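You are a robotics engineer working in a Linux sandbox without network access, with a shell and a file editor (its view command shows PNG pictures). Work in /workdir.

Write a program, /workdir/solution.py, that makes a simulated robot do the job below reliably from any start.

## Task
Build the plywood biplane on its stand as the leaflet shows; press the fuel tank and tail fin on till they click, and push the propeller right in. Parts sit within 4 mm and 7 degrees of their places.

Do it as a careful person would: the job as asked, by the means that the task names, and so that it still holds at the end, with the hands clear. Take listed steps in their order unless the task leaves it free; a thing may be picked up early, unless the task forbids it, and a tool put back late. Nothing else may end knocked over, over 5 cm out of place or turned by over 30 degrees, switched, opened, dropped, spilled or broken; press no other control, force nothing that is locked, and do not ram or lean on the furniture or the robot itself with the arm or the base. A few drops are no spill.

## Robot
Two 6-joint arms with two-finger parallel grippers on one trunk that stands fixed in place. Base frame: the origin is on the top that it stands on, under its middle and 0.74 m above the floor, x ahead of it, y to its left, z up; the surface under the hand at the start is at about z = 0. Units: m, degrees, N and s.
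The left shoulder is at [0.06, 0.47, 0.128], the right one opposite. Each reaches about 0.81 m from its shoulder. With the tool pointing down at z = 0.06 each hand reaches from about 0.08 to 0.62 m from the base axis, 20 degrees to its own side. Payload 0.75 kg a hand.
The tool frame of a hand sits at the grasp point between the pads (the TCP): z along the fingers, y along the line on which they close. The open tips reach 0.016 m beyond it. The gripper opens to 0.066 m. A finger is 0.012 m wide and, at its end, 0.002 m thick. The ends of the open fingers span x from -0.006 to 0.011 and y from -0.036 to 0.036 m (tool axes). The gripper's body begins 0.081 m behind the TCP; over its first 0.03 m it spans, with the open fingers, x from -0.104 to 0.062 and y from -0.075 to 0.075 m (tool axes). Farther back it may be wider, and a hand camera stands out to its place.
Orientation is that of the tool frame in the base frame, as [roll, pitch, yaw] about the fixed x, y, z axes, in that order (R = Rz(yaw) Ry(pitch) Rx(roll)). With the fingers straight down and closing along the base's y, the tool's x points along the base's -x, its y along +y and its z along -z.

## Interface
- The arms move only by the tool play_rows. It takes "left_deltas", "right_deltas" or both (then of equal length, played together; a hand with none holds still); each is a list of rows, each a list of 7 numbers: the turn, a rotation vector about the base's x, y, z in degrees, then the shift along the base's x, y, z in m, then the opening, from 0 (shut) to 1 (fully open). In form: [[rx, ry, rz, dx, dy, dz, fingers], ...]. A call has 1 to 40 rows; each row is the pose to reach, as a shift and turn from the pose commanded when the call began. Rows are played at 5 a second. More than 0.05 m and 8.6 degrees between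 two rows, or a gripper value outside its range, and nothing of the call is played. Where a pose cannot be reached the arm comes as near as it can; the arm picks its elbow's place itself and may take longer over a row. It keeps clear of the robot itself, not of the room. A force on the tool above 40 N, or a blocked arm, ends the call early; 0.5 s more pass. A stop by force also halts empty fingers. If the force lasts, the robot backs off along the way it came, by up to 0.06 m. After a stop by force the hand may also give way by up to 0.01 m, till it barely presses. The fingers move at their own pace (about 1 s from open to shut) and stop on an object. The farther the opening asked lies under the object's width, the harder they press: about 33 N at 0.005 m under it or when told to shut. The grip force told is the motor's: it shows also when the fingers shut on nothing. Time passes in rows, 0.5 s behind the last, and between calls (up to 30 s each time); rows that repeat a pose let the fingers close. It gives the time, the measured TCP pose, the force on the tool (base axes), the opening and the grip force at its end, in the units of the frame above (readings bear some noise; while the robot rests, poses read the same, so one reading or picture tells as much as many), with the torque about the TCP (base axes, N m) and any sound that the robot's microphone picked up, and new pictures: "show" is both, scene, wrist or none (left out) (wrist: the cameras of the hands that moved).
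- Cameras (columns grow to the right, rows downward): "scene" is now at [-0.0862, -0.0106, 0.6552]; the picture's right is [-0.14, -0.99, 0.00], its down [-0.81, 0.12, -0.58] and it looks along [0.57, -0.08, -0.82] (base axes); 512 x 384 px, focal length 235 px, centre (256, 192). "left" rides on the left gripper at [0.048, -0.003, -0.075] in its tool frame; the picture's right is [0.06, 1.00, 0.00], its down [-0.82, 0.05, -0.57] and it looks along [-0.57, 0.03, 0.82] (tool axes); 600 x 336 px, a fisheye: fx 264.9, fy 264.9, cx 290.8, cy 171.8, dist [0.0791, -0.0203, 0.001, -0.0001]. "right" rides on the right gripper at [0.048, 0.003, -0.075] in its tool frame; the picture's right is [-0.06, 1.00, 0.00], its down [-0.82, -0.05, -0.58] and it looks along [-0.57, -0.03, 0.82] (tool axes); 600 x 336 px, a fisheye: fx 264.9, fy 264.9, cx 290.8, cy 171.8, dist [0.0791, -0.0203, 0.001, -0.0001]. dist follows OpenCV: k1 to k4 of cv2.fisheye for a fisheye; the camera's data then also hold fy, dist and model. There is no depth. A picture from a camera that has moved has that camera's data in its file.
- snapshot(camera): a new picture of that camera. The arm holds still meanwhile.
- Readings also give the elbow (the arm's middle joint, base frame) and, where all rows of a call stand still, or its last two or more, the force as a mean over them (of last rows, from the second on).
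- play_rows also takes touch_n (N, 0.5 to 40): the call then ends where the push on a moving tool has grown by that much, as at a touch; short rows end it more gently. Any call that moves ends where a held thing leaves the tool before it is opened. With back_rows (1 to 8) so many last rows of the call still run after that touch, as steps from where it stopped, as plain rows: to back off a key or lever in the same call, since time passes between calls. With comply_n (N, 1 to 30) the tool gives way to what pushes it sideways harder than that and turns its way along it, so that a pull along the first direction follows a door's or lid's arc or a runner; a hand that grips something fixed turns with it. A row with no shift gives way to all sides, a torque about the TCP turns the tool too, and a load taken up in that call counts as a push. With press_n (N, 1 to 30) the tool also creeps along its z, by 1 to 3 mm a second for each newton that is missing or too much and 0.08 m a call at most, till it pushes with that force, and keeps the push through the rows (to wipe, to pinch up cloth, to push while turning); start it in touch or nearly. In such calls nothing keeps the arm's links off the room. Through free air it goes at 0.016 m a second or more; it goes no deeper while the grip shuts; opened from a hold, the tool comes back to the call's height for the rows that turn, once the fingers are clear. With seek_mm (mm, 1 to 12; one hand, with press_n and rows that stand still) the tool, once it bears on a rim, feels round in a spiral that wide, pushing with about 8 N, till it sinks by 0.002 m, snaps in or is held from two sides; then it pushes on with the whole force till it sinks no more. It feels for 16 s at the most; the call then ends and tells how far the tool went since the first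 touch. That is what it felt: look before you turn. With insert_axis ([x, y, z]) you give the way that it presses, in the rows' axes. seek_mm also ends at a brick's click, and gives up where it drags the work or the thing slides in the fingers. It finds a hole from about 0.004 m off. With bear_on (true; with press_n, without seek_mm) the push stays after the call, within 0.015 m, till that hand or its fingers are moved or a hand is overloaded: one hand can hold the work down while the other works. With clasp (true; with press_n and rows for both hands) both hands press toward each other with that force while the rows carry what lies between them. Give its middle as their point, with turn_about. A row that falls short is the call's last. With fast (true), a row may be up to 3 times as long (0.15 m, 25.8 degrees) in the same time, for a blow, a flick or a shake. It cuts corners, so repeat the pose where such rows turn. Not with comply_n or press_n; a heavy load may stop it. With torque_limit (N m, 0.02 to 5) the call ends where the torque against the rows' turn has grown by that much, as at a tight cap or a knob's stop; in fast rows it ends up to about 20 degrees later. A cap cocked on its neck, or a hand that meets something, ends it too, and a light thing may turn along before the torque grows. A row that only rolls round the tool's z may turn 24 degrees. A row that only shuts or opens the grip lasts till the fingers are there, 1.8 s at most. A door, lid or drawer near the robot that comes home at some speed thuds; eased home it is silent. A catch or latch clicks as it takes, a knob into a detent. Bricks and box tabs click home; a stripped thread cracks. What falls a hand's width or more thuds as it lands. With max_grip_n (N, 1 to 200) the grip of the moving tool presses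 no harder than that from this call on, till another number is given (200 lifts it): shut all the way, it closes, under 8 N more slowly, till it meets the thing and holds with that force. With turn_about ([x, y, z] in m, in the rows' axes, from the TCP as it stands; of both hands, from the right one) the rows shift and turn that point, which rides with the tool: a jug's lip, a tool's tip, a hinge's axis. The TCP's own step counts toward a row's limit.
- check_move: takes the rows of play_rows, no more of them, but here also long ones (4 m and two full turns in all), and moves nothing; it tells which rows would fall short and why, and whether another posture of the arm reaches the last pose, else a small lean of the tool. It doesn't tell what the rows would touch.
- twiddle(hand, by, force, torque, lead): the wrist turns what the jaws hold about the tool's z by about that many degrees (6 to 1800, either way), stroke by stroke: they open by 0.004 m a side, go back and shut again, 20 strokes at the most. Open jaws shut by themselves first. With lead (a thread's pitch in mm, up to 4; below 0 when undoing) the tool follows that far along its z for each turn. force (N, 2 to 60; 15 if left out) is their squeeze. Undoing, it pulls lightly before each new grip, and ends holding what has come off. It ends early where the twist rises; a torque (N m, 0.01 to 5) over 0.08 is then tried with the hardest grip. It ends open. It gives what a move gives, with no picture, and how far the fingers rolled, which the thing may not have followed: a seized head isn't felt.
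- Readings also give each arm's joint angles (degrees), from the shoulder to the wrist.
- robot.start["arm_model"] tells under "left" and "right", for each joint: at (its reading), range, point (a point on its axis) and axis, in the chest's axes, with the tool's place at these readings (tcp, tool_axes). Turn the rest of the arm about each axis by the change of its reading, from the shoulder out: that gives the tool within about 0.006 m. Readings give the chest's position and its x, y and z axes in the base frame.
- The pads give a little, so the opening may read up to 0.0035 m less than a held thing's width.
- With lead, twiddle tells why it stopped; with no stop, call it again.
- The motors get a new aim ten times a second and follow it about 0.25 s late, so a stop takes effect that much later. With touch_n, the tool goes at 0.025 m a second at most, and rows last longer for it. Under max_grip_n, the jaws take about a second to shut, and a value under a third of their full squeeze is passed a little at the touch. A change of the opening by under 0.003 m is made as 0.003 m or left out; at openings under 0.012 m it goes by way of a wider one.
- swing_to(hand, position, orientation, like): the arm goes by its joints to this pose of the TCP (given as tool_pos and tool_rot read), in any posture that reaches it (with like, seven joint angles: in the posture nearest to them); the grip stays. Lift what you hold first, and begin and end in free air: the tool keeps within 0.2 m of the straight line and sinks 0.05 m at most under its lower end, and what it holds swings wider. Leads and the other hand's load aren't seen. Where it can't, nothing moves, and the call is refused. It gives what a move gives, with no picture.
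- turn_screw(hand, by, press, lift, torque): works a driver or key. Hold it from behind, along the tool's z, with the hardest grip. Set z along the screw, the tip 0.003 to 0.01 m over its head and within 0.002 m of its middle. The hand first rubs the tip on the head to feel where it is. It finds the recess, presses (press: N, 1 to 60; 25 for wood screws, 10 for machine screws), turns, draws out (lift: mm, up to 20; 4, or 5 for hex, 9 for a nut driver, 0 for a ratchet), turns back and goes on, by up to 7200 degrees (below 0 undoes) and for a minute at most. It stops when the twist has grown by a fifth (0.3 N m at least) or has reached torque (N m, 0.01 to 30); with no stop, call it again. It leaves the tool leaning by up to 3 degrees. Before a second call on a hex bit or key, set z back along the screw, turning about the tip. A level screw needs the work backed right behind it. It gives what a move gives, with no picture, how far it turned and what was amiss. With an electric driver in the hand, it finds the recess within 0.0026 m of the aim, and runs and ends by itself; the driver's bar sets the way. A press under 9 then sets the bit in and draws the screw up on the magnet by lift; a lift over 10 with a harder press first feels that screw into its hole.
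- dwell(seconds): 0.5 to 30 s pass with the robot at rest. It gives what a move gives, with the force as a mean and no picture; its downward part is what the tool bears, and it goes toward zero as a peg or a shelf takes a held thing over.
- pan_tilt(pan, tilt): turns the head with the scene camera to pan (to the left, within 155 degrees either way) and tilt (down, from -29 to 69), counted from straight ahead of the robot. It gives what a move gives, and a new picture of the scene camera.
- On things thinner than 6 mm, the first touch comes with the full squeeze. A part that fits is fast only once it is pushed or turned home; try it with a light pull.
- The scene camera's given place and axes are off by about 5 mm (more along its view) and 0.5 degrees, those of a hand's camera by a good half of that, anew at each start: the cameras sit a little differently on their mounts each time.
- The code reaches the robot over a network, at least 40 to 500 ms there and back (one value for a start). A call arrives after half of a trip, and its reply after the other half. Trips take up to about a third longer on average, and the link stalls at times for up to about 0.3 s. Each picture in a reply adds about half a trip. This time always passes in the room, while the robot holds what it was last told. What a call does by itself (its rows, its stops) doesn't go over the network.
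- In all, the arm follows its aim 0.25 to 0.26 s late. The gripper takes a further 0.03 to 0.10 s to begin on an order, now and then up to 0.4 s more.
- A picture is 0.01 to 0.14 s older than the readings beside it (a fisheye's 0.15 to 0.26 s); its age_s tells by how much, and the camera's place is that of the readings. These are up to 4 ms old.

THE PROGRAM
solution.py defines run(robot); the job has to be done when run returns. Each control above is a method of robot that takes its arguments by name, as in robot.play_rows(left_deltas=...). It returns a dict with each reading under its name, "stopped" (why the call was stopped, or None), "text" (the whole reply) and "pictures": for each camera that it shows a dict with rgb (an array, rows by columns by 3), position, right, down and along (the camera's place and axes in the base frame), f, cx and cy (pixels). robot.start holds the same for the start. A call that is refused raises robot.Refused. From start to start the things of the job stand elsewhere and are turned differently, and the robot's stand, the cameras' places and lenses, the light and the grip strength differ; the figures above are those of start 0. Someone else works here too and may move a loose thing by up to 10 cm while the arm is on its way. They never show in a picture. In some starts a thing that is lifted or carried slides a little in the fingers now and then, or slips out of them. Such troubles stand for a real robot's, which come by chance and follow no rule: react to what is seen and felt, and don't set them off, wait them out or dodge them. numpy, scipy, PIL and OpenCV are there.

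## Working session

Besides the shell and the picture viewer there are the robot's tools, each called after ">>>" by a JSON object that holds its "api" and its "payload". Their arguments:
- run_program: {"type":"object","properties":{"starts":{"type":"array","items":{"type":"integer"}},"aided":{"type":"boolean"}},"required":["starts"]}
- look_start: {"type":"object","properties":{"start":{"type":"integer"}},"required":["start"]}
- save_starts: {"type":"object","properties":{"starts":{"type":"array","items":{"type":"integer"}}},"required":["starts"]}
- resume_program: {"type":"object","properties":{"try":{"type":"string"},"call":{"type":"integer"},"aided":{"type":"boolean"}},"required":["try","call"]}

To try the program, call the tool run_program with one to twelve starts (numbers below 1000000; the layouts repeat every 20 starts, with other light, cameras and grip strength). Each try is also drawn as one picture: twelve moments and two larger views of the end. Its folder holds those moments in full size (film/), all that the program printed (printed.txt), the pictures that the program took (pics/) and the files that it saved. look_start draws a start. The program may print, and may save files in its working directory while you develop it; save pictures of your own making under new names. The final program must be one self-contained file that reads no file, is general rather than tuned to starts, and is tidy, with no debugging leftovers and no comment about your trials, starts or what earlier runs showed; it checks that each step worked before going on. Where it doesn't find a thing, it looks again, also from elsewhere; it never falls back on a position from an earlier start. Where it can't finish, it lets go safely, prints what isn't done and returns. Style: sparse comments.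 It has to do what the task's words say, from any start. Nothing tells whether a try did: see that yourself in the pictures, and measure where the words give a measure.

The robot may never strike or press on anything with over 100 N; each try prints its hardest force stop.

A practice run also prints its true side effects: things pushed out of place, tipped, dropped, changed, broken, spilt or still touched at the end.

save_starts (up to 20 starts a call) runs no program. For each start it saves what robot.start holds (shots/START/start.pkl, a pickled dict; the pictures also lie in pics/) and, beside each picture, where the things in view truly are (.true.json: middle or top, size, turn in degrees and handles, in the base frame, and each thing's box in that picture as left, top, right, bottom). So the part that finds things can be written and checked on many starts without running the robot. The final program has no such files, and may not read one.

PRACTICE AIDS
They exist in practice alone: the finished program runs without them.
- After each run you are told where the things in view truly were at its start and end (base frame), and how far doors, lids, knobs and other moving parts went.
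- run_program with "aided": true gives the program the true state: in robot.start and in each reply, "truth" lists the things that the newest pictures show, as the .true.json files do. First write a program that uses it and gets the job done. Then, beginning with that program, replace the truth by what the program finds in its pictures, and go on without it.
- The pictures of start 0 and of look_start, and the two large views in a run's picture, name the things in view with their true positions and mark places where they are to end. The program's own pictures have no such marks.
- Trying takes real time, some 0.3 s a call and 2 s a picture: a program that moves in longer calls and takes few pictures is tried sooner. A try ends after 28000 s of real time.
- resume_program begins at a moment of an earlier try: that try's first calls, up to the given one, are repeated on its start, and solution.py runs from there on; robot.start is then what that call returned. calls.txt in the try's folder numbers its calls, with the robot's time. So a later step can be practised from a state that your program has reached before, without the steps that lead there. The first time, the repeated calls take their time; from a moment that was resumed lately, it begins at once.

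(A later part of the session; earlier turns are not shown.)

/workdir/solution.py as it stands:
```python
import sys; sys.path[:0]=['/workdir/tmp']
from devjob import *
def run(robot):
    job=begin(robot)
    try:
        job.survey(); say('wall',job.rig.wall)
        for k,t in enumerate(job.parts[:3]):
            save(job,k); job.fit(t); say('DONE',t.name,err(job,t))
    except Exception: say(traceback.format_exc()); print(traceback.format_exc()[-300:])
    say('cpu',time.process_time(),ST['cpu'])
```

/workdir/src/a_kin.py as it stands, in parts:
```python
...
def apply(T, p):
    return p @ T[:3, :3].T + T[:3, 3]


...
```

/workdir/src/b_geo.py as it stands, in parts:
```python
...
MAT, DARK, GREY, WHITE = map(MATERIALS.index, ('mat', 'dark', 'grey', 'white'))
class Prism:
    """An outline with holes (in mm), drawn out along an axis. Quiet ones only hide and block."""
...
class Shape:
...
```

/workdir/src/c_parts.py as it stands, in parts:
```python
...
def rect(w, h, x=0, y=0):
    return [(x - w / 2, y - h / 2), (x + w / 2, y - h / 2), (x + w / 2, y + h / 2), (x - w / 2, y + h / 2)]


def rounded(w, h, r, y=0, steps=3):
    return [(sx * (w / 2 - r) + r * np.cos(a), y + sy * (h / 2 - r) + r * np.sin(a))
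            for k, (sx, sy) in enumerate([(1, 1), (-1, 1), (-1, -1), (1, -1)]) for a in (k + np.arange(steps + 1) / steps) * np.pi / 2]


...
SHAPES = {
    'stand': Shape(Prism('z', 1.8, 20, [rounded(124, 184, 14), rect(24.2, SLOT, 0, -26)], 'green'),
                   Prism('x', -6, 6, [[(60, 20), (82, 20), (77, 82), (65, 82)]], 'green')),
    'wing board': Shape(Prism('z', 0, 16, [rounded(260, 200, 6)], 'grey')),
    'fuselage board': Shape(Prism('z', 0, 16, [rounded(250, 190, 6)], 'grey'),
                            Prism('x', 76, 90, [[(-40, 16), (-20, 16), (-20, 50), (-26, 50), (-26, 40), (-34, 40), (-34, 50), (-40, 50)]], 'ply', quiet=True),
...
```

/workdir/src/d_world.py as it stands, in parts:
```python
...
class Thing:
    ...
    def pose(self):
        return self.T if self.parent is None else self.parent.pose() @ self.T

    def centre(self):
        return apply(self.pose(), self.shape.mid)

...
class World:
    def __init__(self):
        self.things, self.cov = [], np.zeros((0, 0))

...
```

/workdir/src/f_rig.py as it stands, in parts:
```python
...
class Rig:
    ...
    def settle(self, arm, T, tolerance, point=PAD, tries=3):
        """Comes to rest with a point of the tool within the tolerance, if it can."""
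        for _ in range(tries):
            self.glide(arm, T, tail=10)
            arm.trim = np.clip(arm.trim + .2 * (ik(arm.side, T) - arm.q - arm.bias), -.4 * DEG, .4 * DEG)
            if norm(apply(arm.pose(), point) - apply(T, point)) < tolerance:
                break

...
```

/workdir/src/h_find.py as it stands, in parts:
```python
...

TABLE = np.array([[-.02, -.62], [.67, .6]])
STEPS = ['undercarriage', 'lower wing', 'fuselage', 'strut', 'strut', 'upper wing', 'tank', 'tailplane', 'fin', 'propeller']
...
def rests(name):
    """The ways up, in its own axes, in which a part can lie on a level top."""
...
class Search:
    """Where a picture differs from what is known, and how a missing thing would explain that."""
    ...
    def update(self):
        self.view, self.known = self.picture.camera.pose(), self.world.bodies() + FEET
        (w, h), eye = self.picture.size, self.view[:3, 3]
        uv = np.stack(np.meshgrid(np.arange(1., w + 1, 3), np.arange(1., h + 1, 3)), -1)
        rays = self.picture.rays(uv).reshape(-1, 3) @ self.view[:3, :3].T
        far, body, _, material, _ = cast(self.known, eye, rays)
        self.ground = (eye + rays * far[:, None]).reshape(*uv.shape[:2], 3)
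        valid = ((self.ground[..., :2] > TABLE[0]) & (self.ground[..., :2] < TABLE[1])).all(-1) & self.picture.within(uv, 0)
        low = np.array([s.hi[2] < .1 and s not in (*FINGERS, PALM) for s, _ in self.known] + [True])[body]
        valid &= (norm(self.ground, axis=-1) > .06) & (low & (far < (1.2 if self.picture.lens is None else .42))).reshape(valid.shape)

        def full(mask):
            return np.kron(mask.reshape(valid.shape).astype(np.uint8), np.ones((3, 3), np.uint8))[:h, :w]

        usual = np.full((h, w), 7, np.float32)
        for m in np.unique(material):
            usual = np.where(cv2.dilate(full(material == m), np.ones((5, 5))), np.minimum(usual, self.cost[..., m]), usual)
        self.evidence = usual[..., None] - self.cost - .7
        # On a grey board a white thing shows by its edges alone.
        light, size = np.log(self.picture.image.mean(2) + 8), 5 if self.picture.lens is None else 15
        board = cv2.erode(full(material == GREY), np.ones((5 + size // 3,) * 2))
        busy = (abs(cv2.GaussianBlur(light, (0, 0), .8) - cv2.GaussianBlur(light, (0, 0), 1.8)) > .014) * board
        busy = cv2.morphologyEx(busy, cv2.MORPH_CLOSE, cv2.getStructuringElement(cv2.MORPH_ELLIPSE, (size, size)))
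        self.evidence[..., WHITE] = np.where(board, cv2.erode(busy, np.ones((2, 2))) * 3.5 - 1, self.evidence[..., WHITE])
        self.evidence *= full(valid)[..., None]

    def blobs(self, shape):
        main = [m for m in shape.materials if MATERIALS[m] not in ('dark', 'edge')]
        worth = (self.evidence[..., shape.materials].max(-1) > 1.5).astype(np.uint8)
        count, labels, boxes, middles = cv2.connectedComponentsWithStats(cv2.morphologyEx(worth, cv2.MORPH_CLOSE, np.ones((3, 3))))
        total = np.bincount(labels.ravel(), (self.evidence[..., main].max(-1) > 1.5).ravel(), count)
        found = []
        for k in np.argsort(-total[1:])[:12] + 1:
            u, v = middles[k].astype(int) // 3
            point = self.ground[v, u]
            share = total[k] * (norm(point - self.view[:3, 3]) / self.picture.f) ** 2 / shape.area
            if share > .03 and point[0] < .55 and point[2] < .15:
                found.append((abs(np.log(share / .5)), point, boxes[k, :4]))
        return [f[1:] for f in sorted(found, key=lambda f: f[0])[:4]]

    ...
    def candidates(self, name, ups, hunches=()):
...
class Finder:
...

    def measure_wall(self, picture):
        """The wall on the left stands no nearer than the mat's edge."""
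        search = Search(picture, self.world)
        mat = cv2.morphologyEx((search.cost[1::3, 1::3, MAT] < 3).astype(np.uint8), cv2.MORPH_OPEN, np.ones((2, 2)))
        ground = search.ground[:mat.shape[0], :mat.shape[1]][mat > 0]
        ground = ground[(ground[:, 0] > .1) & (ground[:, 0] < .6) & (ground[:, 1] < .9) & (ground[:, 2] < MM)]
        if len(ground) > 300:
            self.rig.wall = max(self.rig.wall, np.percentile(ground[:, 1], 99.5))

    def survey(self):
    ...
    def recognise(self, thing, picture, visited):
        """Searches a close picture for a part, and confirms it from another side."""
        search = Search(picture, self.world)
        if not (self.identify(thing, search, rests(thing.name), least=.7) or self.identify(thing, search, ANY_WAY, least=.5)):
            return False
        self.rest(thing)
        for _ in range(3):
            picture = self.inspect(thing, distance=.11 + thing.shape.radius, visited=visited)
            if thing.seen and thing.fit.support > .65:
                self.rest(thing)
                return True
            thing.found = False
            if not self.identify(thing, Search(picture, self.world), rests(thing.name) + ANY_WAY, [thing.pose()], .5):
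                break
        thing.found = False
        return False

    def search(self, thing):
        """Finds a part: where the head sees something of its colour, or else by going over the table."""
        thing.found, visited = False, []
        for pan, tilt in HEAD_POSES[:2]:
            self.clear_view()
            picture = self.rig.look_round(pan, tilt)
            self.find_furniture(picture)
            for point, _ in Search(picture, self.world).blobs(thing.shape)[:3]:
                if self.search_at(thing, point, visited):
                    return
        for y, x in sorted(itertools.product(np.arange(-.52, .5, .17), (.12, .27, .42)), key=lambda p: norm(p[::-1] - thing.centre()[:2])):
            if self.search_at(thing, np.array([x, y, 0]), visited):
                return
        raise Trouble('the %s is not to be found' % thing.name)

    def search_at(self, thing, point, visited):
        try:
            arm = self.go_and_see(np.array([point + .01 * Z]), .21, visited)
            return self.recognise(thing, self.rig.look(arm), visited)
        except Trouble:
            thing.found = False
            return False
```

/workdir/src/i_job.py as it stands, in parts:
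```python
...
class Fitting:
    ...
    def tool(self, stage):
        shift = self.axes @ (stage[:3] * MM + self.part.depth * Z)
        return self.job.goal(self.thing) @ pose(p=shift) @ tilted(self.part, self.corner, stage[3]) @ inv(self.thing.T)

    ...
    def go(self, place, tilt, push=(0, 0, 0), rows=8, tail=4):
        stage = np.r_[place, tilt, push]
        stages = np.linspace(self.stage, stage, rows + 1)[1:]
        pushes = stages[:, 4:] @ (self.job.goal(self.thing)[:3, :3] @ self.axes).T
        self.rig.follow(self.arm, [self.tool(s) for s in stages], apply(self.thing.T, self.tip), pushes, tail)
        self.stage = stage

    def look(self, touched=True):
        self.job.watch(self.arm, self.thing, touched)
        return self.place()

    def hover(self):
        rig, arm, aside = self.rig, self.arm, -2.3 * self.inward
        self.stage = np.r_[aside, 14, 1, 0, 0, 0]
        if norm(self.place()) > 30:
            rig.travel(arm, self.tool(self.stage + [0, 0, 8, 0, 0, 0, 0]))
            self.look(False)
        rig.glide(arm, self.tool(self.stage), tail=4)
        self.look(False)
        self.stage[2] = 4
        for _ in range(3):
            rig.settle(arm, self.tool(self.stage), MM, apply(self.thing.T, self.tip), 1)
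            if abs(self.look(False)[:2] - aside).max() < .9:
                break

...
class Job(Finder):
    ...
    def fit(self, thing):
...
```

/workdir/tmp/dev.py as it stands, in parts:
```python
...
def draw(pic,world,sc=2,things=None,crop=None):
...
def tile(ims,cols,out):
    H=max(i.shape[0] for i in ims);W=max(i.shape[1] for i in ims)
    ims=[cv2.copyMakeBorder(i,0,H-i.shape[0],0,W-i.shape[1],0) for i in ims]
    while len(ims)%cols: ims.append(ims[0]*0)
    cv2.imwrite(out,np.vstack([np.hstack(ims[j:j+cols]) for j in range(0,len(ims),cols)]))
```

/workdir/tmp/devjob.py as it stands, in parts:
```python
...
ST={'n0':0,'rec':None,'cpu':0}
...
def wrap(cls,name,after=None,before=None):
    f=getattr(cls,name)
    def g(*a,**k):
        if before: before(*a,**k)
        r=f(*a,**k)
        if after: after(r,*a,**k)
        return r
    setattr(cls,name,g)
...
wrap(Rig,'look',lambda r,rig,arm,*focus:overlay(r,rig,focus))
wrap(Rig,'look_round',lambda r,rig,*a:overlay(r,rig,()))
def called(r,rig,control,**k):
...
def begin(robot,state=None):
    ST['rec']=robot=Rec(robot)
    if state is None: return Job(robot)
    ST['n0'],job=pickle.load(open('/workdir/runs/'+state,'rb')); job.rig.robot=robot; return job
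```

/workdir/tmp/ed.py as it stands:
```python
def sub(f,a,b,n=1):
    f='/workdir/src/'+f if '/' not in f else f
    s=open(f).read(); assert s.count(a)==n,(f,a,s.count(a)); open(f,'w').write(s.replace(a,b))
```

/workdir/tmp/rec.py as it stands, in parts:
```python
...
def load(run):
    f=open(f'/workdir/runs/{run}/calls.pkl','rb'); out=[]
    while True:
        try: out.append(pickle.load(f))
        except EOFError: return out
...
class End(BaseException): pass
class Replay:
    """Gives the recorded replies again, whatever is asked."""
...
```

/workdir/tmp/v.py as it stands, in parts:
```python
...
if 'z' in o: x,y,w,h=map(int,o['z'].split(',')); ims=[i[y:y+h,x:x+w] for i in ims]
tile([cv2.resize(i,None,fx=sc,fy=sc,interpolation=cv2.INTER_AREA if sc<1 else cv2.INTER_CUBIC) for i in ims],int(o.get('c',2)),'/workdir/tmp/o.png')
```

```bash
cd /workdir; for r in runs/019*; do echo $r; grep -v '  look' $r/log.txt | cut -c1-170 | tail -n +5; done
```

```text
runs/019_start0
17 0  identify undercarriage True [ 208. -160.   35.] [-0.01  0.    1.  ]
24 0  identify fuselage True [ 287. -545.   36.] [ 0. -0.  1.]
30 0  identify tank True [131. 202.   7.] [-0.02 -0.01  1.  ]
37 0  identify fin False [ 0.  0. 21.] [0. 0. 1.]
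37 0  identify fin False [ 0.  0. 21.] [0. 0. 1.]
40 0  identify fin False [ 0.  0. 21.] [0. 0. 1.]
40 0  identify fin False [ 0.  0. 21.] [0. 0. 1.]
43 0  identify fin False [ 0.  0. 21.] [0. 0. 1.]
43 0  identify fin False [ 0.  0. 21.] [0. 0. 1.]
47 0  identify fin False [ 0.  0. 21.] [0. 0. 1.]
47 0  identify fin False [ 0.  0. 21.] [0. 0. 1.]
49 0  identify fin False [ 0.  0. 21.] [0. 0. 1.]
49 0  identify fin False [ 0.  0. 21.] [0. 0. 1.]
51 0  identify fin False [ 0.  0. 21.] [0. 0. 1.]
51 0  identify fin False [ 0.  0. 21.] [0. 0. 1.]
54 0  identify fin False [ 0.  0. 21.] [0. 0. 1.]
54 0  identify fin False [ 0.  0. 21.] [0. 0. 1.]
56 0  identify fin True [188. 183.  48.] [0.13 0.02 0.99]
58 0 wall 0.5722120900442758
58 0 saved 0 call 58
61 0  plan undercarriage 0.0 [('right', 6, [0.0, 0.0, 60.0], [0.0, 0.0, -1.0])]
70 191  took undercarriage w 4.8 [-0.  -1.7 -0.5 -0.3 -0.   0. ]
72 0  plan undercarriage 0.0 [('right', 6, [-0.0, -2.0, 59.0], [0.0, -0.0, -1.0])]
74 0    stage [ 2.3 -2.3 14.   1.   0.   0.   0. ] read [ 4.  -5.5 27.4] seen [ 3.4 -5.9 27.5] rot [-0.6 -0.3 -0. ] S [248.3 -11.7]
76 0    stage [ 2.3 -2.3 14.   1.   0.   0.   0. ] read [ 2.2 -2.9 15.2] seen [ 2.  -2.8 15.2] rot [-0.1  0.  -0. ] S [248.2 -11.7]
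78 0    stage [ 2.3 -2.3  4.   1.   0.   0.   0. ] read [ 2.  -2.6  3.7] seen [ 2.  -3.1  4. ] rot [-0.1  0.1 -0.1] S [248.2 -11.7]
81 0    stage [-0.6  0.6 -1.   1.  -0.2  0.2 -2. ] read [-1.7  1.2 -4.2] seen [ 0.1 -0.1 -4.4] rot [ 0.4 -0.2  0.3] S [247.9 -13.1]
83 0    stage [ 0.1 -0.1 -4.9  0.  -0.1  0.1 -2. ] read [-0.8  2.3 -5.2] seen [-0.2  0.  -5.2] rot [0.1 0.  0.1] S [247.  -14.4]
85 0    stage [  0.    0.  -12.    0.   -0.   -0.   -2.5] read [ -0.    0.4 -12.2] seen [  0.1  -0.1 -11.9] rot [0.1 0.2 0. ] S [246.9 -14.8]
89 0 DONE undercarriage [ 0.1  0.  -0.2 -0.1  0.2 -0.1]
89 0 saved 1 call 89
92 0  plan lower wing 0.3 [('left', 42, [0.0, 0.0, 3.0], [0.0, 0.0, -1.0])]
100 248  took lower wing w 40.8 [-0.  -0.  -0.5  0.1 -0.1  0. ]
102 0  plan lower wing 0.2 [('left', 42, [-0.0, -0.0, 2.0], [-0.0, 0.0, -1.0])]
104 0    stage [ 2.3 -2.3 14.   1.   0.   0.   0. ] read [ 5.3 -6.6 23.9] seen [ 5.6 -6.9 23.4] rot [-0.1  0.3 -0.3] S [246.8 -15.2]
106 0    stage [ 2.3 -2.3 14.   1.   0.   0.   0. ] read [ 1.7 -1.4 14.7] seen [ 2.  -1.4 14.4] rot [0.2 0.1 0.1] S [246.8 -15.2]
108 0    stage [ 2.3 -2.3  4.   1.   0.   0.   0. ] read [ 2.3 -2.7  4.8] seen [ 2.  -2.6  4.7] rot [-0.1 -0.  -0.3] S [246.8 -15.2]
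111 0    stage [-0.6  0.6 -1.   1.  -0.2  0.2 -2. ] read [-0.  -1.1 -0.6] seen [ 0.6 -1.5 -0.8] rot [ 0.1 -0.   0.3] S [246.8 -15.4]
114 0    stage [ 2.3  2.3 14.   1.   0.   0.   0. ] read [ 1.8  1.6 11.7] seen [ 1.9  1.2 11.4] rot [ 0.  -0.4  0.2] S [246.8 -15.4]
116 0    stage [2.3 2.3 4.  1.  0.  0.  0. ] read [2.5 2.  3.8] seen [2.1 2.3 4. ] rot [0.1 0.1 0.1] S [246.8 -15.3]
119 0    stage [-0.6 -0.6 -1.   1.  -0.2 -0.2 -2. ] read [-0.1 -1.2 -2.1] seen [-0.1 -1.4 -2.4] rot [-0.4 -0.2  0.1] S [246.6 -15.4]
121 0    stage [-0.1 -0.7 -2.9  0.  -0.1 -0.1 -2. ] read [-0.  -1.4  0.5] seen [-0.3 -1.4 -0.3] rot [-0.2  0.3 -0. ] S [246.7 -15.4]
124 0    stage [-2.3 -2.3 14.   1.   0.   0.   0. ] read [-1.8 -2.  16. ] seen [-1.4 -2.3 15.3] rot [-0.2 -0.1  0.2] S [246.8 -15.5]
126 0    stage [-2.3 -2.3  4.   1.   0.   0.   0. ] read [-2.4 -1.7  4.4] seen [-2.4 -1.7  3.9] rot [-0.1 -0.2  0.1] S [247.  -15.6]
129 0    stage [ 0.6  0.6 -1.   1.   0.2  0.2 -2. ] read [ 0.5  0.1 -4. ] seen [-1.   0.2 -4.1] rot [ 0.1 -1.1  0.2] S [247.  -15.3]
131 0    stage [-0.5  0.1 -4.6  0.   0.1  0.1 -2. ] read [  0.6   0.7 -10.7] seen [  0.7   0.3 -11.1] rot [ 0.5 -1.1 -0.1] S [246.7 -15.5]
133 0    stage [  0.    0.  -19.    0.   -0.   -0.   -2.5] read [  0.2   0.3 -18.4] seen [  0.5   0.3 -18.5] rot [ 0.2  0.2 -0.3] S [246.7 -15.4]
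137 0 DONE lower wing [ 1.4  0.2  0.8 -0.1  0.1 -0.2]
137 0 saved 2 call 137
141 0  plan fuselage 0.8 [('right', 18, [0.0, -29.0, 24.0], [0.0, 0.0, -1.0])]
149 342  took fuselage w 17.3 [-0.   0.3  0.1 -0.2 -0.   0.2]
151 0  plan fuselage 0.8 [('right', 18, [-0.0, -28.0, 24.0], [-0.0, -0.0, -1.0])]
153 0    stage [ 2.3  2.3 14.   1.   0.   0.   0. ] read [ 3.   3.3 27.7] seen [ 1.8  1.  21. ] rot [-8.4 -0.5  0.3] S [247.1 -15.1]
155 0    stage [ 2.3  2.3 14.   1.   0.   0.   0. ] read [ 1.8  1.3 16.5] seen [ 1.2  2.  16.4] rot [-0.1 -0.1 -0.2] S [247.1 -15. ]
157 0    stage [2.3 2.3 4.  1.  0.  0.  0. ] read [2.5 1.6 4. ] seen [2.4 1.9 3.8] rot [ 0.1 -0.2  0. ] S [247.2 -14.9]
160 0    stage [-0.6 -0.6 -1.   1.  -0.2 -0.2 -2. ] read [-0.6 -0.8 -2.7] seen [-0.7 -0.5 -2.8] rot [0.1 0.3 0.1] S [247.1 -14.7]
162 0    stage [-0.4 -0.2 -3.3  0.  -0.1 -0.1 -2. ] read [ -2.3  -0.3 -10.9] seen [ -2.   -0.1 -11.3] rot [ 1.6  0.7 -0.5] S [245.8 -15.1]
164 0    stage [  0.    0.  -13.    0.   -0.   -0.   -2.5] read [ -1.2  -1.  -13.5] seen [ -1.4  -0.2 -12.7] rot [ 0.5 -0.  -0.2] S [247.  -15.3]
168 0 DONE fuselage [-0.2 -0.3  0.2  0.1  0.  -0.1]
168 0 cpu 25.137854162 1.5234503160000008
runs/019_start7
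17 0  identify tank True [191. 330.   7.] [-0.02 -0.01  1.  ]
19 0  identify tank False [192. 329.   6.] [-0. -0.  1.]
23 0  identify tank True [137. 249.   7.] [ 0. -0.  1.]
30 0  identify fin False [ 0.  0. 21.] [0. 0. 1.]
30 0  identify fin False [ 0.  0. 21.] [0. 0. 1.]
32 0  identify fin False [ 0.  0. 21.] [0. 0. 1.]
32 0  identify fin False [ 0.  0. 21.] [0. 0. 1.]
35 0  identify fin False [ 0.  0. 21.] [0. 0. 1.]
35 0  identify fin True [ 371. -596.   18.] [-0.33  0.7  -0.63]
37 0  identify fin False [ 375. -603.   13.] [-0.34  0.69 -0.64]
41 0  identify fin False [ 376. -603.   13.] [-0.34  0.69 -0.64]
41 0  identify fin False [ 376. -603.   13.] [-0.34  0.69 -0.64]
44 0  identify fin True [156. 188.   6.] [ 0.99  0.06 -0.1 ]
47 0 wall 0.6706297420364248
47 0 saved 0 call 47
49 0  plan undercarriage 0.0 [('right', 6, [0.0, 0.0, 60.0], [0.0, 0.0, -1.0])]
58 159  took undercarriage w 4.7 [-0.  -0.6  0.1 -0.1 -0.1  0.1]
60 0  plan undercarriage 0.0 [('right', 6, [-0.0, -1.0, 59.0], [0.0, -0.0, -1.0])]
62 0    stage [-2.3  2.3 14.   1.   0.   0.   0. ] read [-0.3  3.2 30.7] seen [-0.4  3.1 30.7] rot [ 0.9 -0.2 -0.4] S [285.8  18.9]
64 0    stage [-2.3  2.3 14.   1.   0.   0.   0. ] read [-1.8  3.  17. ] seen [-1.7  3.3 16.7] rot [ 0.3 -0.1  0. ] S [285.8  18.9]
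66 0    stage [-2.3  2.3  4.   1.   0.   0.   0. ] read [-1.7  0.6  2.6] seen [-1.7  0.7  2.6] rot [-0.3 -0.  -0. ] S [285.8  18.9]
68 0    stage [-2.3  2.3  4.   1.   0.   0.   0. ] read [-1.7  1.7  3. ] seen [-1.7  1.7  3. ] rot [-0.1 -0.   0.1] S [285.8  18.8]
71 0    stage [ 0.6 -0.6 -1.   1.   0.2 -0.2 -2. ] read [ 0.2 -3.3 -4.3] seen [-0.1  0.5 -4.3] rot [-0.3  0.2  0.5] S [284.8  15.7]
73 0    stage [-0.1  0.3 -4.8  0.   0.1 -0.1 -2. ] read [ 1.  -1.5 -6.4] seen [ 0.2 -0.1 -6.6] rot [-0.   0.2 -0.5] S [284.7  14.5]
75 0    stage [  0.    0.  -12.    0.   -0.   -0.   -2.5] read [ -0.4  -0.4 -12. ] seen [ -0.2  -0.1 -12. ] rot [-0.  -0.  -0.1] S [284.6  14.3]
79 0 DONE undercarriage [ 0.2  0.3 -0.3  0.  -0.  -0.1]
79 0 saved 1 call 79
82 0  plan lower wing 0.3 [('left', 42, [0.0, 0.0, 3.0], [0.0, 0.0, -1.0])]
90 227  took lower wing w 40.7 [-0.6  0.   0.3  0.1  0.2  0.1]
92 0  plan lower wing 0.2 [('left', 42, [-1.0, -0.0, 2.0], [-0.0, 0.0, -1.0])]
94 0    stage [-2.3  2.3 14.   1.   0.   0.   0. ] read [-0.4  3.2 30.4] seen [-1.1  3.5 30.5] rot [-0.9 -0.4  0.1] S [284.7  14.1]
96 0    stage [-2.3  2.3 14.   1.   0.   0.   0. ] read [-3.7  3.1 17.2] seen [-3.5  3.1 17.1] rot [-0.8 -0.  -0.2] S [284.8  14.1]
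98 0    stage [-2.3  2.3  4.   1.   0.   0.   0. ] read [-2.2  1.3  3.7] seen [-2.4  1.2  3.5] rot [ 0. -0.  0.] S [284.8  14.1]
100 0    stage [-2.3  2.3  4.   1.   0.   0.   0. ] read [-2.8  2.2  2.4] seen [-2.8  2.4  2.5] rot [0.1 0.2 0.2] S [284.8  14.2]
103 0    stage [ 0.6 -0.6 -1.   1.   0.2 -0.2 -2. ] read [-0.2  0.4 -0.4] seen [-0.4  0.5 -0.4] rot [0.3 0.1 0.1] S [284.9  14.3]
106 0    stage [-2.3 -2.3 14.   1.   0.   0.   0. ] read [-2.9 -2.  10.4] seen [-3.1 -1.3  9.9] rot [ 0.2  0.4 -0.2] S [284.9  14.1]
108 0    stage [-2.3 -2.3  4.   1.   0.   0.   0. ] read [-3.2 -2.9  5.8] seen [-3.4 -2.9  5.4] rot [-0.3  0.3 -0.2] S [285.   14.1]
110 0    stage [-2.3 -2.3  4.   1.   0.   0.   0. ] read [-0.5 -2.3  4.7] seen [-0.4 -2.2  4.8] rot [-0.4 -0.2  0.1] S [285.   14.2]
112 0    stage [-2.3 -2.3  4.   1.   0.   0.   0. ] read [-1.  -2.9  3.4] seen [-1.2 -2.9  3.5] rot [-0.4 -0.1  0. ] S [285.   14.2]
115 0    stage [ 0.6  0.6 -1.   1.   0.2  0.2 -2. ] read [-2.2 -2.5 -0.5] seen [-2.1 -2.5 -0.9] rot [ 0.   0.1 -0.1] S [284.9  14.2]
118 0    stage [ 2.3  2.3 14.   1.   0.   0.   0. ] read [ 3.3  2.1 15. ] seen [ 2.3  2.7 13.7] rot [ 0.6 -0.5 -0.2] S [285.1  14. ]
120 0    stage [2.3 2.3 4.  1.  0.  0.  0. ] read [2.8 2.1 3.5] seen [2.8 2.2 3.3] rot [ 0.2 -0.2  0.2] S [285.1  13.9]
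123 0    stage [-0.6 -0.6 -1.   1.  -0.2 -0.2 -2. ] read [ 0.9  2.3 -0.6] seen [ 0.7  2.3 -0.9] rot [0.2 0.  0.2] S [284.9  13.9]
126 0    stage [ 2.3 -2.3 14.   1.   0.   0.   0. ] read [ 2.  -2.  17.6] seen [ 1.3 -1.2 16.6] rot [ 0.2 -0.1  0. ] S [285.   13.2]
128 0    stage [ 2.3 -2.3  4.   1.   0.   0.   0. ] read [ 1.  -2.1  5.2] seen [ 0.6 -2.1  4.9] rot [ 0.2  0.4 -0.1] S [285.1  13. ]
130 0    stage [ 2.3 -2.3  4.   1.   0.   0.   0. ] read [ 1.9 -1.4  5.1] seen [ 1.9 -1.4  4.9] rot [ 0.4  0.  -0. ] S [285.1  13. ]
132 0    stage [ 2.3 -2.3  4.   1.   0.   0.   0. ] read [ 3.5 -3.   8.4] seen [ 3.3 -2.7  8.3] rot [-0.1 -0.3  0.1] S [285.1  13. ]
135 0    stage [-0.6  0.6 -1.   1.  -0.2  0.2 -2. ] read [ 0.6  0.3 -0.5] seen [ 0.5 -0.  -0.7] rot [-0.5  0.1  0.1] S [285.1  13.1]
138 0    stage [-2.3  2.3 14.   1.   0.   0.   0. ] read [-3.9  1.1 10.1] seen [-3.8  0.9 10. ] rot [-0.4  0.4  0. ] S [285.2  13.2]
140 0    stage [-2.3  2.3  4.   1.   0.   0.   0. ] read [-4.2  3.9  1.6] seen [-4.2  3.8  1.8] rot [0.  0.1 0.2] S [285.3  13.2]
142 0    stage [-2.3  2.3  4.   1.   0.   0.   0. ] read [-4.6  2.1  3.5] seen [-4.4  2.4  3.3] rot [-0.   0.2  0.1] S [285.2  13.3]
144 0    stage [-2.3  2.3  4.   1.   0.   0.   0. ] read [-2.5  2.6  3. ] seen [-2.5  2.7  3.3] rot [-0.1 -0.1 -0.2] S [285.2  13.3]
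147 0    stage [ 0.6 -0.6 -1.   1.   0.2 -0.2 -2. ] read [ 0.1 -0.5 -4.6] seen [ 0.  -1.  -4.5] rot [0.1 0.1 0.3] S [285.3  13.5]
149 0    stage [ 0.  -0.5 -5.   0.   0.1 -0.1 -2. ] read [ 0.1 -0.8 -7.7] seen [-0.2 -0.2 -7.9] rot [ 0.1  0.2 -0.1] S [285.3  13.4]
151 0    stage [  0.    0.  -19.    0.   -0.   -0.   -2.5] read [ -0.4  -0.4 -18.6] seen [ -0.4  -0.3 -18.7] rot [-0.1  0.  -0.2] S [285.1  13.4]
155 0 DONE lower wing [-0.4 -0.   0.5 -0.2  0.   0.2]
155 0 saved 2 call 155
159 0  plan fuselage 0.4 [('right', 18, [0.0, -29.0, 24.0], [0.0, 0.0, -1.0])]
168 395  took fuselage w 17.3 [-0.   0.2  0.2 -0.1  0.1 -0.2]
170 0  plan fuselage 0.2 [('right', 18, [-0.0, -28.0, 24.0], [-0.0, -0.0, -1.0])]
172 0    stage [-2.3 -2.3 14.   1.   0.   0.   0. ] read [-1.3 -0.6 30.6] seen [-1.7 -0.4 30. ] rot [ 1.   0.2 -0.5] S [285.5  13.4]
174 0    stage [-2.3 -2.3 14.   1.   0.   0.   0. ] read [-2.9 -2.4 16.4] seen [-2.9 -2.3 16.2] rot [-0.   0.1 -0.3] S [285.5  13.4]
176 0    stage [-2.3 -2.3  4.   1.   0.   0.   0. ] read [-2.  -3.   4.5] seen [-2.1 -2.8  4.3] rot [-0.1 -0.  -0. ] S [285.4  13.4]
179 0    stage [ 0.6  0.6 -1.   1.   0.2  0.2 -2. ] read [-0.1 -1.8 -3.7] seen [-0.  -1.  -3.7] rot [-0.5  0.2  0.2] S [285.   12.7]
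181 0    stage [-0.  -0.5 -4.2  0.   0.1  0.1 -2. ] read [ 0.5 -2.2 -5.3] seen [ 0.1 -1.4 -5.8] rot [ 0.   0.1 -0.1] S [284.7  12.3]
183 0    stage [  0.    0.  -13.    0.   -0.   -0.   -2.5] read [  0.4   1.  -13. ] seen [  0.2  -0.6 -12.8] rot [ 0.4  0.1 -0. ] S [285.4  13.8]
187 0 DONE fuselage [ 0.5 -0.7  0.2  0.2  0.1  0. ]
187 0 cpu 24.175757901 1.9472633469999923
```

```bash
cd /workdir; export OMP_NUM_THREADS=1; cat > tmp/t8.py <<'E'
import sys,os; sys.path[:0]=['/workdir/tmp','/workdir']; os.makedirs('/tmp/sm',exist_ok=True); os.chdir('/tmp/sm')
from devjob import *
import solution
D=[]; Q={}
def bef(rig,arm,*a,**k): Q['q']=arm.q+arm.bias
def aft(r,rig,arm,poses,point=PAD,pushes=None,tail=6):
    if pushes is None or not np.any(pushes):
        q=ik(arm.side,poses[-1]); D.append((arm.side,tail,len(poses),(q-Q['q'])/DEG,(arm.q+arm.bias-q-arm.trim)/DEG,arm.load,arm.held is not None,(arm.pose()[:3,3]-poses[-1][:3,3])*1e3))
wrap(Rig,'follow',aft,bef)
try: solution.run(Replay(sys.argv[1]))
except End as e: print(e)
for side in('left','right'):
  for sel,name in((lambda d:d[1]>=10,'tail10'),(lambda d:d[1]==4,'tail4'),(lambda d:d[1]==2,'tail2')):
    E=[d for d in D if d[0]==side and sel(d)]; r=np.array([d[4] for d in E]); m=np.array([d[3] for d in E])
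    s=np.clip(m/.3,-1,1); fit=np.array([np.linalg.lstsq(np.c_[np.ones(len(E)),s[:,j]],r[:,j],rcond=None)[0] for j in range(6)])
    print(side,name,len(E),'mean',fit[:,0],'dir',fit[:,1],'sd',(r-fit[:,0]-fit[:,1]*s).std(0),'xyz',np.array([d[7] for d in E]).std(0))
E
python3 tmp/t8.py 019_start7; python3 tmp/t8.py 019_start0
```

```text
left tail10 13 mean [-0.02  0.1  -0.06 -0.02  0.04 -0.01] dir [ 0.01 -0.13 -0.27  0.03 -0.22 -0.04] sd [0.07 0.13 0.53 0.13 0.34 0.15] xyz [0.92 0.93 1.65]
left tail4 6 mean [-0.02  0.03  0.1   0.06 -0.07  0.08] dir [ 0.07 -0.35  0.02 -0.07 -0.11  0.01] sd [0.09 0.17 0.16 0.06 0.12 0.12] xyz [0.79 0.81 2.97]
left tail2 2 mean [-0.01  0.03  0.09 -0.03 -0.03 -0.44] dir [-0.31 -0.03 -0.09 -0.4  -0.03  0.8 ] sd [0.   0.23 0.04 0.   0.11 0.  ] xyz [0.51 0.4  1.38]
right tail10 7 mean [-0.08  0.01  0.19 -0.03  0.01 -0.05] dir [ 0.22  0.02 -0.05 -0.02 -0.02 -0.01] sd [0.07 0.05 0.13 0.07 0.08 0.07] xyz [0.66 0.76 0.93]
right tail4 4 mean [-0.09 -0.08  0.01  0.04  0.05  0.  ] dir [ 0.09 -0.08  0.01 -0.03 -0.05  0.06] sd [0.02 0.16 0.21 0.04 0.19 0.05] xyz [0.57 0.65 1.03]
right tail2 4 mean [-0.02  0.08  0.12 -0.02 -0.01 -0.06] dir [ 0.19 -0.08 -0.12 -2.58 -0.01  1.02] sd [0.04 0.23 0.43 0.07 0.32 0.12] xyz [0.9  0.9  0.97]
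left tail10 4 mean [-0.01 -0.02  0.01  0.05 -0.05  0.11] dir [-0.22  0.01  0.01 -0.09  0.05 -0.09] sd [0.01 0.08 0.19 0.11 0.21 0.06] xyz [0.31 0.28 0.53]
left tail4 4 mean [ 0.08  0.12 -0.07 -0.1   0.02  0.14] dir [-0.01 -0.23 -0.02 -0.09  0.15 -0.04] sd [0.09 0.06 0.06 0.09 0.11 0.09] xyz [0.81 0.43 1.6 ]
left tail2 2 mean [-0.11  0.22 -0.    0.16 -0.07 -0.19] dir [-0.42 -0.22  0.    0.69 -0.07  0.16] sd [0.   0.07 0.13 0.   0.16 0.  ] xyz [0.38 0.38 2.09]
right tail10 5 mean [ 0.01  0.09  0.21 -0.05 -0.08  0.02] dir [-0.17 -0.18 -0.15  0.05 -0.11 -0.02] sd [0.07 0.12 0.1  0.11 0.12 0.12] xyz [0.58 0.79 0.46]
right tail4 4 mean [ 0.01 -0.09  0.02 -0.04  0.05  0.02] dir [ 0.02 -0.09  0.03  0.07 -0.02 -0.14] sd [0.09 0.21 0.03 0.05 0.07 0.08] xyz [0.7  0.17 1.24]
right tail2 4 mean [ 0.01 -0.2   0.21 -0.1  -0.03 -0.1 ] dir [ 0.01 -0.27 -0.21  0.19 -0.03  0.37] sd [0.01 0.11 0.2  0.07 0.15 0.09] xyz [0.74 1.02 3.23]
```

```bash
cd /workdir; export OMP_NUM_THREADS=1; grep -n "look" runs/019_start7/log.txt | sed -n 8,14p | cut -c1-150; cat > tmp/t6.py <<'E'
# replay RUN up to call N, then try to identify NAME in that picture
import sys,os; sys.path[:0]=['/workdir/tmp','/workdir']; os.makedirs('/tmp/sm',exist_ok=True); os.chdir('/tmp/sm')
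from devjob import *
run,name=sys.argv[1:3]; NS=list(map(int,sys.argv[3:])); ims=[]
job=begin(Replay(run))
def hook(pic,rig,*a):
    if ST['rec'].n not in NS: return
    pickle.dump((pic,job.world,job.parts),open('/workdir/tmp/case_%s_%d.pkl'%(run,ST['rec'].n),'wb'))
    if ST['rec'].n>=max(NS): raise End()
wrap(Rig,'look',hook); wrap(Rig,'look_round',hook)
if not all(os.path.exists('/workdir/tmp/case_%s_%d.pkl'%(run,n)) for n in NS):
    try: job.survey()
    except End as e: print(e)
for n in NS:
    pic,world,parts=pickle.load(open('/workdir/tmp/case_%s_%d.pkl'%(run,n),'rb'))
    for t in world.things: t.shape=SHAPES.get(t.name)
    th=[t for t in parts if t.name==name][0]; th.found=False; S=Search(pic,world); print(n,[(p.round(3).tolist(),b.tolist()) for p,b in S.blobs(th.shape)])
    res=S.candidates(name,rests(name)) if pic.lens is not None else []
    for r in sorted(res,key=lambda r:-r[0])[:3][::-1]:
        print(np.round(r[:4],2),apply(r[4],th.shape.mid).round(3),r[4][2,:3],r[5].count); th.T,th.found,th.seen=r[4],True,True
    e=(S.evidence[...,th.shape.materials].max(-1)*18+127).clip(0,255).astype(np.uint8)[...,None].repeat(3,2)
    ims+=[draw(pic,world,1,[th]),e[::-1,::-1] if pic.lens is not None else e]
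tile(ims,4 if len(ims)>4 else 2,'/workdir/tmp/o.png')
E
grep "look" runs/019_start0/log.txt | sed -n 14,24p | cut -c1-50; python3 tmp/t6.py 019_start7 fin 28; cp tmp/o.png tmp/o2.png;  python3 tmp/t6.py 019_start0 fin 35 37 54; python3 -c "
import cv2,sys; sys.path.insert(0,'/workdir/tmp'); from dev import *
a=cv2.imread('/workdir/tmp/o.png'); b=cv2.imread('/workdir/tmp/o2.png'); a[-384:,-1024:]=b; cv2.imwrite('/workdir/tmp/o.png',cv2.resize(a,None,fx=.8,fy=.8,interpolation=cv2.INTER_AREA))"
```

```text
14:21 58   look stand:0.96/45 wing :0.98/38 fusel:1.00/53 lower:0.94/31 fusel:0.95/55 upper:0.93/42
15:23 0   look right:0.70/150 stand:0.85/18 wing :0.99/126 lower:0.59/33 upper:0.58/16 tailp:0.75/34
17:26 0   look stand:0.69/13 wing :1.00/120 lower:0.69/132 upper:0.92/93 *tank:0.87/106 tailp:0.77/53
18:28 81   look stand:0.94/44 wing :0.96/41 fusel:0.98/51 lower:0.97/32 fusel:0.94/43 upper:0.89/39
19:30 0   look stand:0.86/63 wing :1.00/207 lower:0.67/158 upper:0.66/179 tailp:0.70/118
22:32 0   look wing :0.99/139 lower:0.75/147 upper:0.70/159
25:35 0   look fusel:1.00/77 under:0.88/166 fusel:0.95/96 strut:0.93/119 strut:0.94/103 prope:0.83/70
35 94   look stand:0.97/60 wing :0.97/52 fusel:1.0
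37 0   look stand:1.00/12 fusel:1.00/205 under:0.9
40 0   look 
43 0   look stand:0.97/66 wing :0.97/13 fusel:0.99
45 129   look stand:0.96/59 wing :0.94/51 fusel:1.
47 0   look fusel:1.00/182 fusel:0.98/169 strut:0.
49 0   look fusel:1.00/108 fusel:0.89/78 strut:0.9
51 0   look fusel:1.00/178 fusel:0.92/101 strut:0.
54 0   look stand:0.90/248 fusel:0.98/31 under:0.8
56 0   look stand:0.86/155 wing :1.00/161 under:0.
58 0   look stand:0.79/176 wing :1.00/61 fusel:1.0

28 [([0.286, 0.369, 0.016], [150, 208, 10, 5]), ([0.324, 0.245, 0.016], [190, 190, 3, 21]), ([0.362, -0.341, 0.016], [338, 190, 8, 6]), ([0.156, 0.188, 0.0], [196, 241, 9, 14])]

35 [([0.209, -0.345, 0.016], [358, 235, 43, 3]), ([0.228, 0.599, 0.0], [57, 222, 11, 19]), ([0.248, -0.294, 0.016], [350, 221, 13, 8]), ([0.291, 0.146, 0.016], [208, 206, 6, 11])]
37 [([0.247, -0.294, 0.016], [327, 139, 34, 19]), ([0.233, -0.447, 0.016], [165, 95, 25, 21]), ([0.157, -0.432, 0.0], [188, 8, 30, 12])]
[  0.2  630.     0.81   1.  ] [ 0.24 -0.29  0.02] [-0.06 -0.98  0.18] 34
[  0.21 121.5    0.2    1.  ] [ 0.24 -0.29  0.02] [ 0.05 -0.85  0.52] 35
[  0.24 504.5    0.49   1.  ] [ 0.24 -0.29  0.03] [-0.02 -1.    0.04] 15
54 []
```

View /workdir/tmp/o.png

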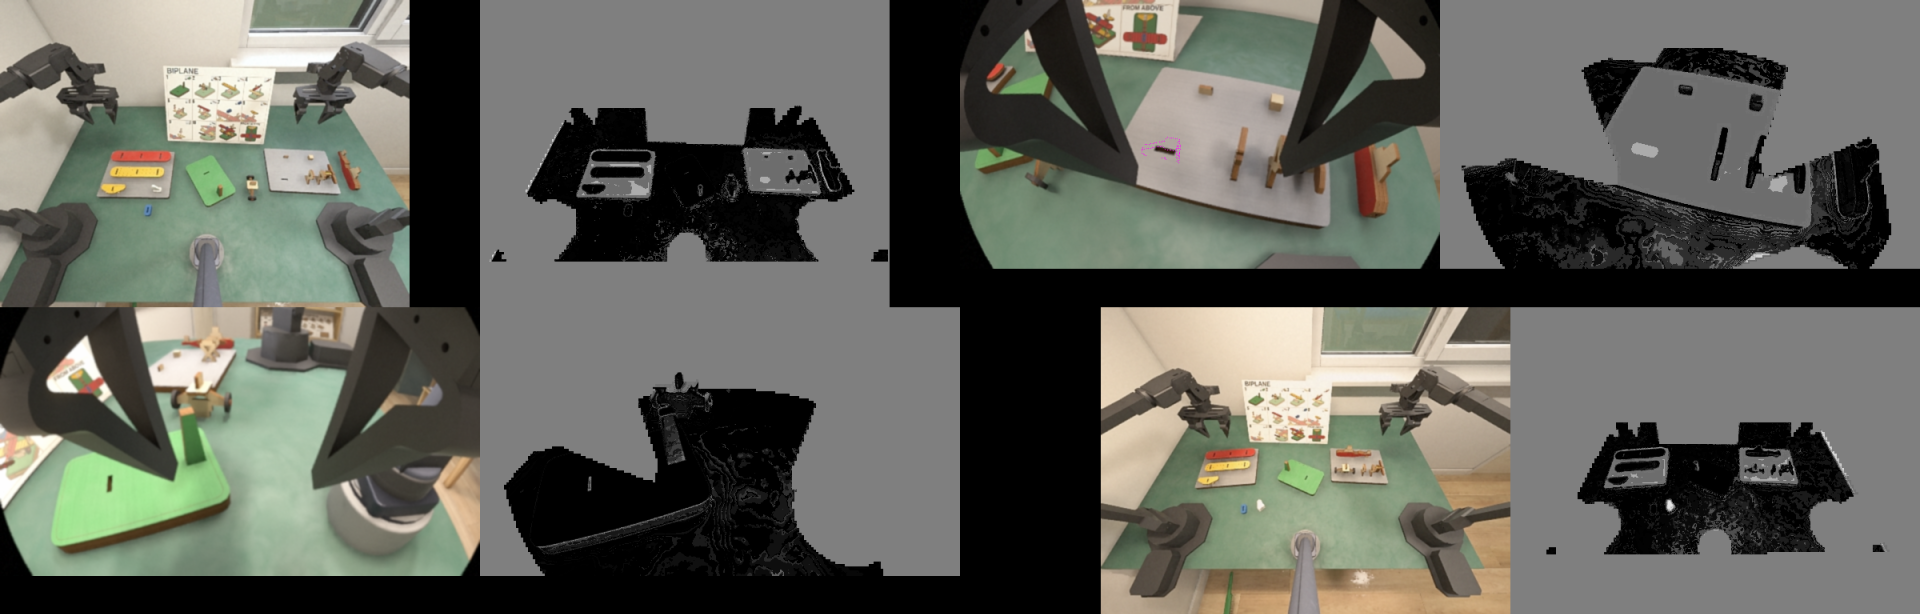

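```bash
cd /workdir; export OMP_NUM_THREADS=1
python3 - <<'E'
import sys; sys.path.insert(0,'/workdir/tmp')
from ed import sub
sub('c_parts.py',"Shape(Prism('z', 0, 16, [rounded(250, 190, 6)], 'grey'),","Shape(Prism('z', 0, 16, [rounded(250, 190, 6), rect(24, 6, -66, -48), rect(6, 26, 16.5, -46), rect(6, 26, 54.5, -46)], 'grey'),")
sub('h_find.py',"[.67, .6]","[.67, .54]")
sub('h_find.py',"""        self.evidence[..., WHITE] = np.where(board, cv2.erode(busy, np.ones((2, 2))) * 3.5 - 1, self.evidence[..., WHITE])
""","""        bright = light > cv2.GaussianBlur(light * board, (0, 0), 3 * size) / (cv2.GaussianBlur(board * 1., (0, 0), 3 * size) + 1e-6) + .13
        self.evidence[..., WHITE] = np.where(board, cv2.erode(busy, np.ones((2, 2))) * (2.7 + 3 * bright) - 1, self.evidence[..., WHITE])
""")
sub('h_find.py',"""        total = np.bincount(labels.ravel(), (self.evidence[..., main].max(-1) > 1.5).ravel(), count)
""","""        strength = np.maximum(self.evidence[..., main].max(-1).ravel() - 1.5, 0)
        total, mass = np.bincount(labels.ravel(), strength > 0, count), np.bincount(labels.ravel(), strength, count)
""")
sub('h_find.py',"for k in np.argsort(-total[1:])[:12] + 1:","for k in np.argsort(-mass[1:])[:12] + 1:")
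sub('h_find.py',"found.append((abs(np.log(share / .5)), point","found.append((abs(np.log(share / .5)) - np.log(mass[k] / total[k]), point")
sub('h_find.py',"""        for y, x in sorted(itertools.product(np.arange(-.52, .5, .17), (.12, .27, .42)), key=lambda p: norm(p[::-1] - thing.centre()[:2])):
            if self.search_at(thing, np.array([x, y, 0]), visited):
""","""        for point in sorted(np.array(list(itertools.product((.12, .27, .42), np.arange(-.52, .5, .165), [0]))), key=lambda p: norm(p - last)):
            if self.search_at(thing, point, visited):
""")
sub('h_find.py',"        thing.found, visited = False, []\n","        last, visited = thing.centre() if thing.T[:3, 3].any() else self.furniture['wing board'].centre(), []\n        thing.found = False\n")
sub('i_job.py',"""        for _ in range(3):
            rig.settle(arm, self.tool(self.stage), MM, apply(self.thing.T, self.tip), 1)
            if abs(self.look(False)[:2] - aside).max() < .9:
                break

    def enter(self):
        self.hover()
        self.go(np.r_[self.stage[:2], -.5], 1, -2 * Z)
        self.go(np.r_[.6 * self.inward, -1], 1, np.r_[.2 * self.inward, -2], rows=12)
        return self.look()[2] < -1.8
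""","""        for _ in range(3):
            rig.settle(arm, self.tool(self.stage), MM, apply(self.thing.T, self.tip), 1)
            if abs(self.look(False)[:2] - aside).max() < 1.3:
                break

    def enter(self):
        self.hover()
        self.go(np.r_[self.stage[:2], -.5], 1, -2 * Z)
        beyond = np.full(2, .6)
        for rows in (12, 6, 6, 6):
            self.go(np.r_[beyond * self.inward, -1], 1, np.r_[.2 * self.inward, -2], rows)
            place = self.look()
            short = -place[:2] * self.inward
            if place[2] < -3.2 or short.min() < -2:
                break
            beyond += np.clip(short + .8, 0, 2)
        return place[2] < -2.3
""")
sub('i_job.py',"aside = self.rig, self.arm, -2.3 * self.inward","aside = self.rig, self.arm, -2.6 * self.inward")
E
sed -i 's/job.parts\[:3\]/job.parts[:7]/' solution.py
python3 tmp/t6.py 019_start7 fin 28;  python3 tmp/t6.py 019_start0 fin 35;  python3 tmp/fake.py 7; tail -2 /tmp/f7/log.txt; grep -E "plan|DONE" /tmp/f7/log.txt | tail -12
```

```text
28 [([0.156, 0.188, 0.0], [196, 241, 9, 14]), ([0.416, -0.607, 0.0], [388, 154, 35, 60]), ([0.061, -0.002, 0.0], [254, 278, 6, 1]), ([0.299, -0.345, 0.049], [353, 201, 2, 4])]
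35 [([0.297, -0.537, 0.004], [425, 204, 5, 16]), ([0.236, -0.532, 0.0], [430, 222, 6, 13]), ([0.209, -0.345, 0.016], [358, 235, 43, 3]), ([0.21, 0.181, 0.016], [179, 226, 32, 18])]
233 0 DONE tank [-0.1 -0.8 -2.4 -1.5  1.   0.3]
233 0 cpu 28.971060134 2.1976605740000057
119 0  plan strut 0.0 [('right', 6, [0.0, 0.0, 32.0], [0.0, 0.0, -1.0])]
129 0  plan strut 0.0 [('right', 6, [0.0, -0.0, 32.0], [-0.0, -0.0, -1.0])]
144 0 DONE strut [-0.  -0.1  0.2  0.   0.1 -0.1]
147 0  plan strut 0.4 [('right', 36, [0.0, 0.0, 52.0], [0.0, 0.0, -1.0])]
157 0  plan strut 0.4 [('right', 36, [0.0, -0.0, 52.0], [-0.0, 0.0, -1.0])]
172 0 DONE strut [-0.6 -0.2 -1.8 -0.1 -0.2  0. ]
176 0  plan upper wing 0.3 [('left', 48, [0.0, 0.0, 3.0], [0.0, 0.0, -1.0])]
186 0  plan upper wing 0.2 [('left', 48, [0.0, 0.0, 2.0], [0.0, 0.0, -1.0])]
203 0 DONE upper wing [ 0.6  0.  -1.6  0.6 -0.6 -0. ]
206 0  plan tank 1.0 [('left', 20, [0.0, 0.0, 8.0], [0.0, 0.0, -1.0])]
216 0  plan tank 0.4 [('left', 20, [0.0, -0.0, 8.0], [0.0, -0.0, -1.0])]
233 0 DONE tank [-0.1 -0.8 -2.4 -1.5  1.   0.3]
```

```bash
cd /workdir; export OMP_NUM_THREADS=1
python3 - <<'E'
import sys; sys.path.insert(0,'/workdir/tmp')
from ed import sub
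sub('h_find.py',"TABLE = np.array([[-.02, -.62], [.67, .54]])\n","")
sub('h_find.py',"((self.ground[..., :2] > TABLE[0]) & (self.ground[..., :2] < TABLE[1]))","((self.ground[..., :2] > self.world.mat[0]) & (self.ground[..., :2] < self.world.mat[1]))")
sub('d_world.py',"self.things, self.cov = [], np.zeros((0, 0))","self.things, self.cov, self.mat = [], np.zeros((0, 0)), np.array([[-.02, -.62], [.67, .56]])")
sub('h_find.py',"""        ground = ground[(ground[:, 0] > .1) & (ground[:, 0] < .6) & (ground[:, 1] < .9) & (ground[:, 2] < MM)]
        if len(ground) > 300:
            self.rig.wall = max(self.rig.wall, np.percentile(ground[:, 1], 99.5))
""","""        ground = ground[(ground[:, 0] > .15) & (ground[:, 0] < .6) & (abs(ground[:, 1]) < .9) & (ground[:, 2] < MM)]
        if len(ground) > 300:
            right, left = np.percentile(ground[:, 1], [.5, 99.5])
            self.rig.wall, self.world.mat[:, 1] = max(self.rig.wall, left - .01), (min(right + .01, -.5), max(left - .02, .5))
""")
sub('h_find.py',"measure_wall","measure_mat",2)
sub('/workdir/tmp/devjob.py',"job.rig.robot=robot; return job","job.rig.robot=robot\n    for t in job.world.things: t.shape=SHAPES.get(t.name)\n    return job")
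E
python3 tmp/fake.py 1; tail -2 /tmp/f1/log.txt
cat > tmp/lg.sh <<'E'
# compact log view: lg.sh RUNPREFIX [from call] [to call]
for r in /workdir/runs/$1*; do echo "== $r"; awk -v a=${2:-0} -v b=${3:-99999} '($1+0>=a && $1+0<=b) || $1+0==0 && NR>8' $r/log.txt | grep -v -E '  look|saved|False' | grep -v -E 'stage \[.* (14|4)\. ' | sed -E 's/ +/ /g; s/\[ /[/g; s/ \]/]/g; s/^([0-9]+) 0 /\1 /; s/read \[[^]]*\] //' | cut -c1-150; done
E
```

```text
238 0 DONE tank [-0.1  0.6 -1.7  1.5  1.1 -0.1]
238 0 cpu 29.292257046 2.228648518999992
```

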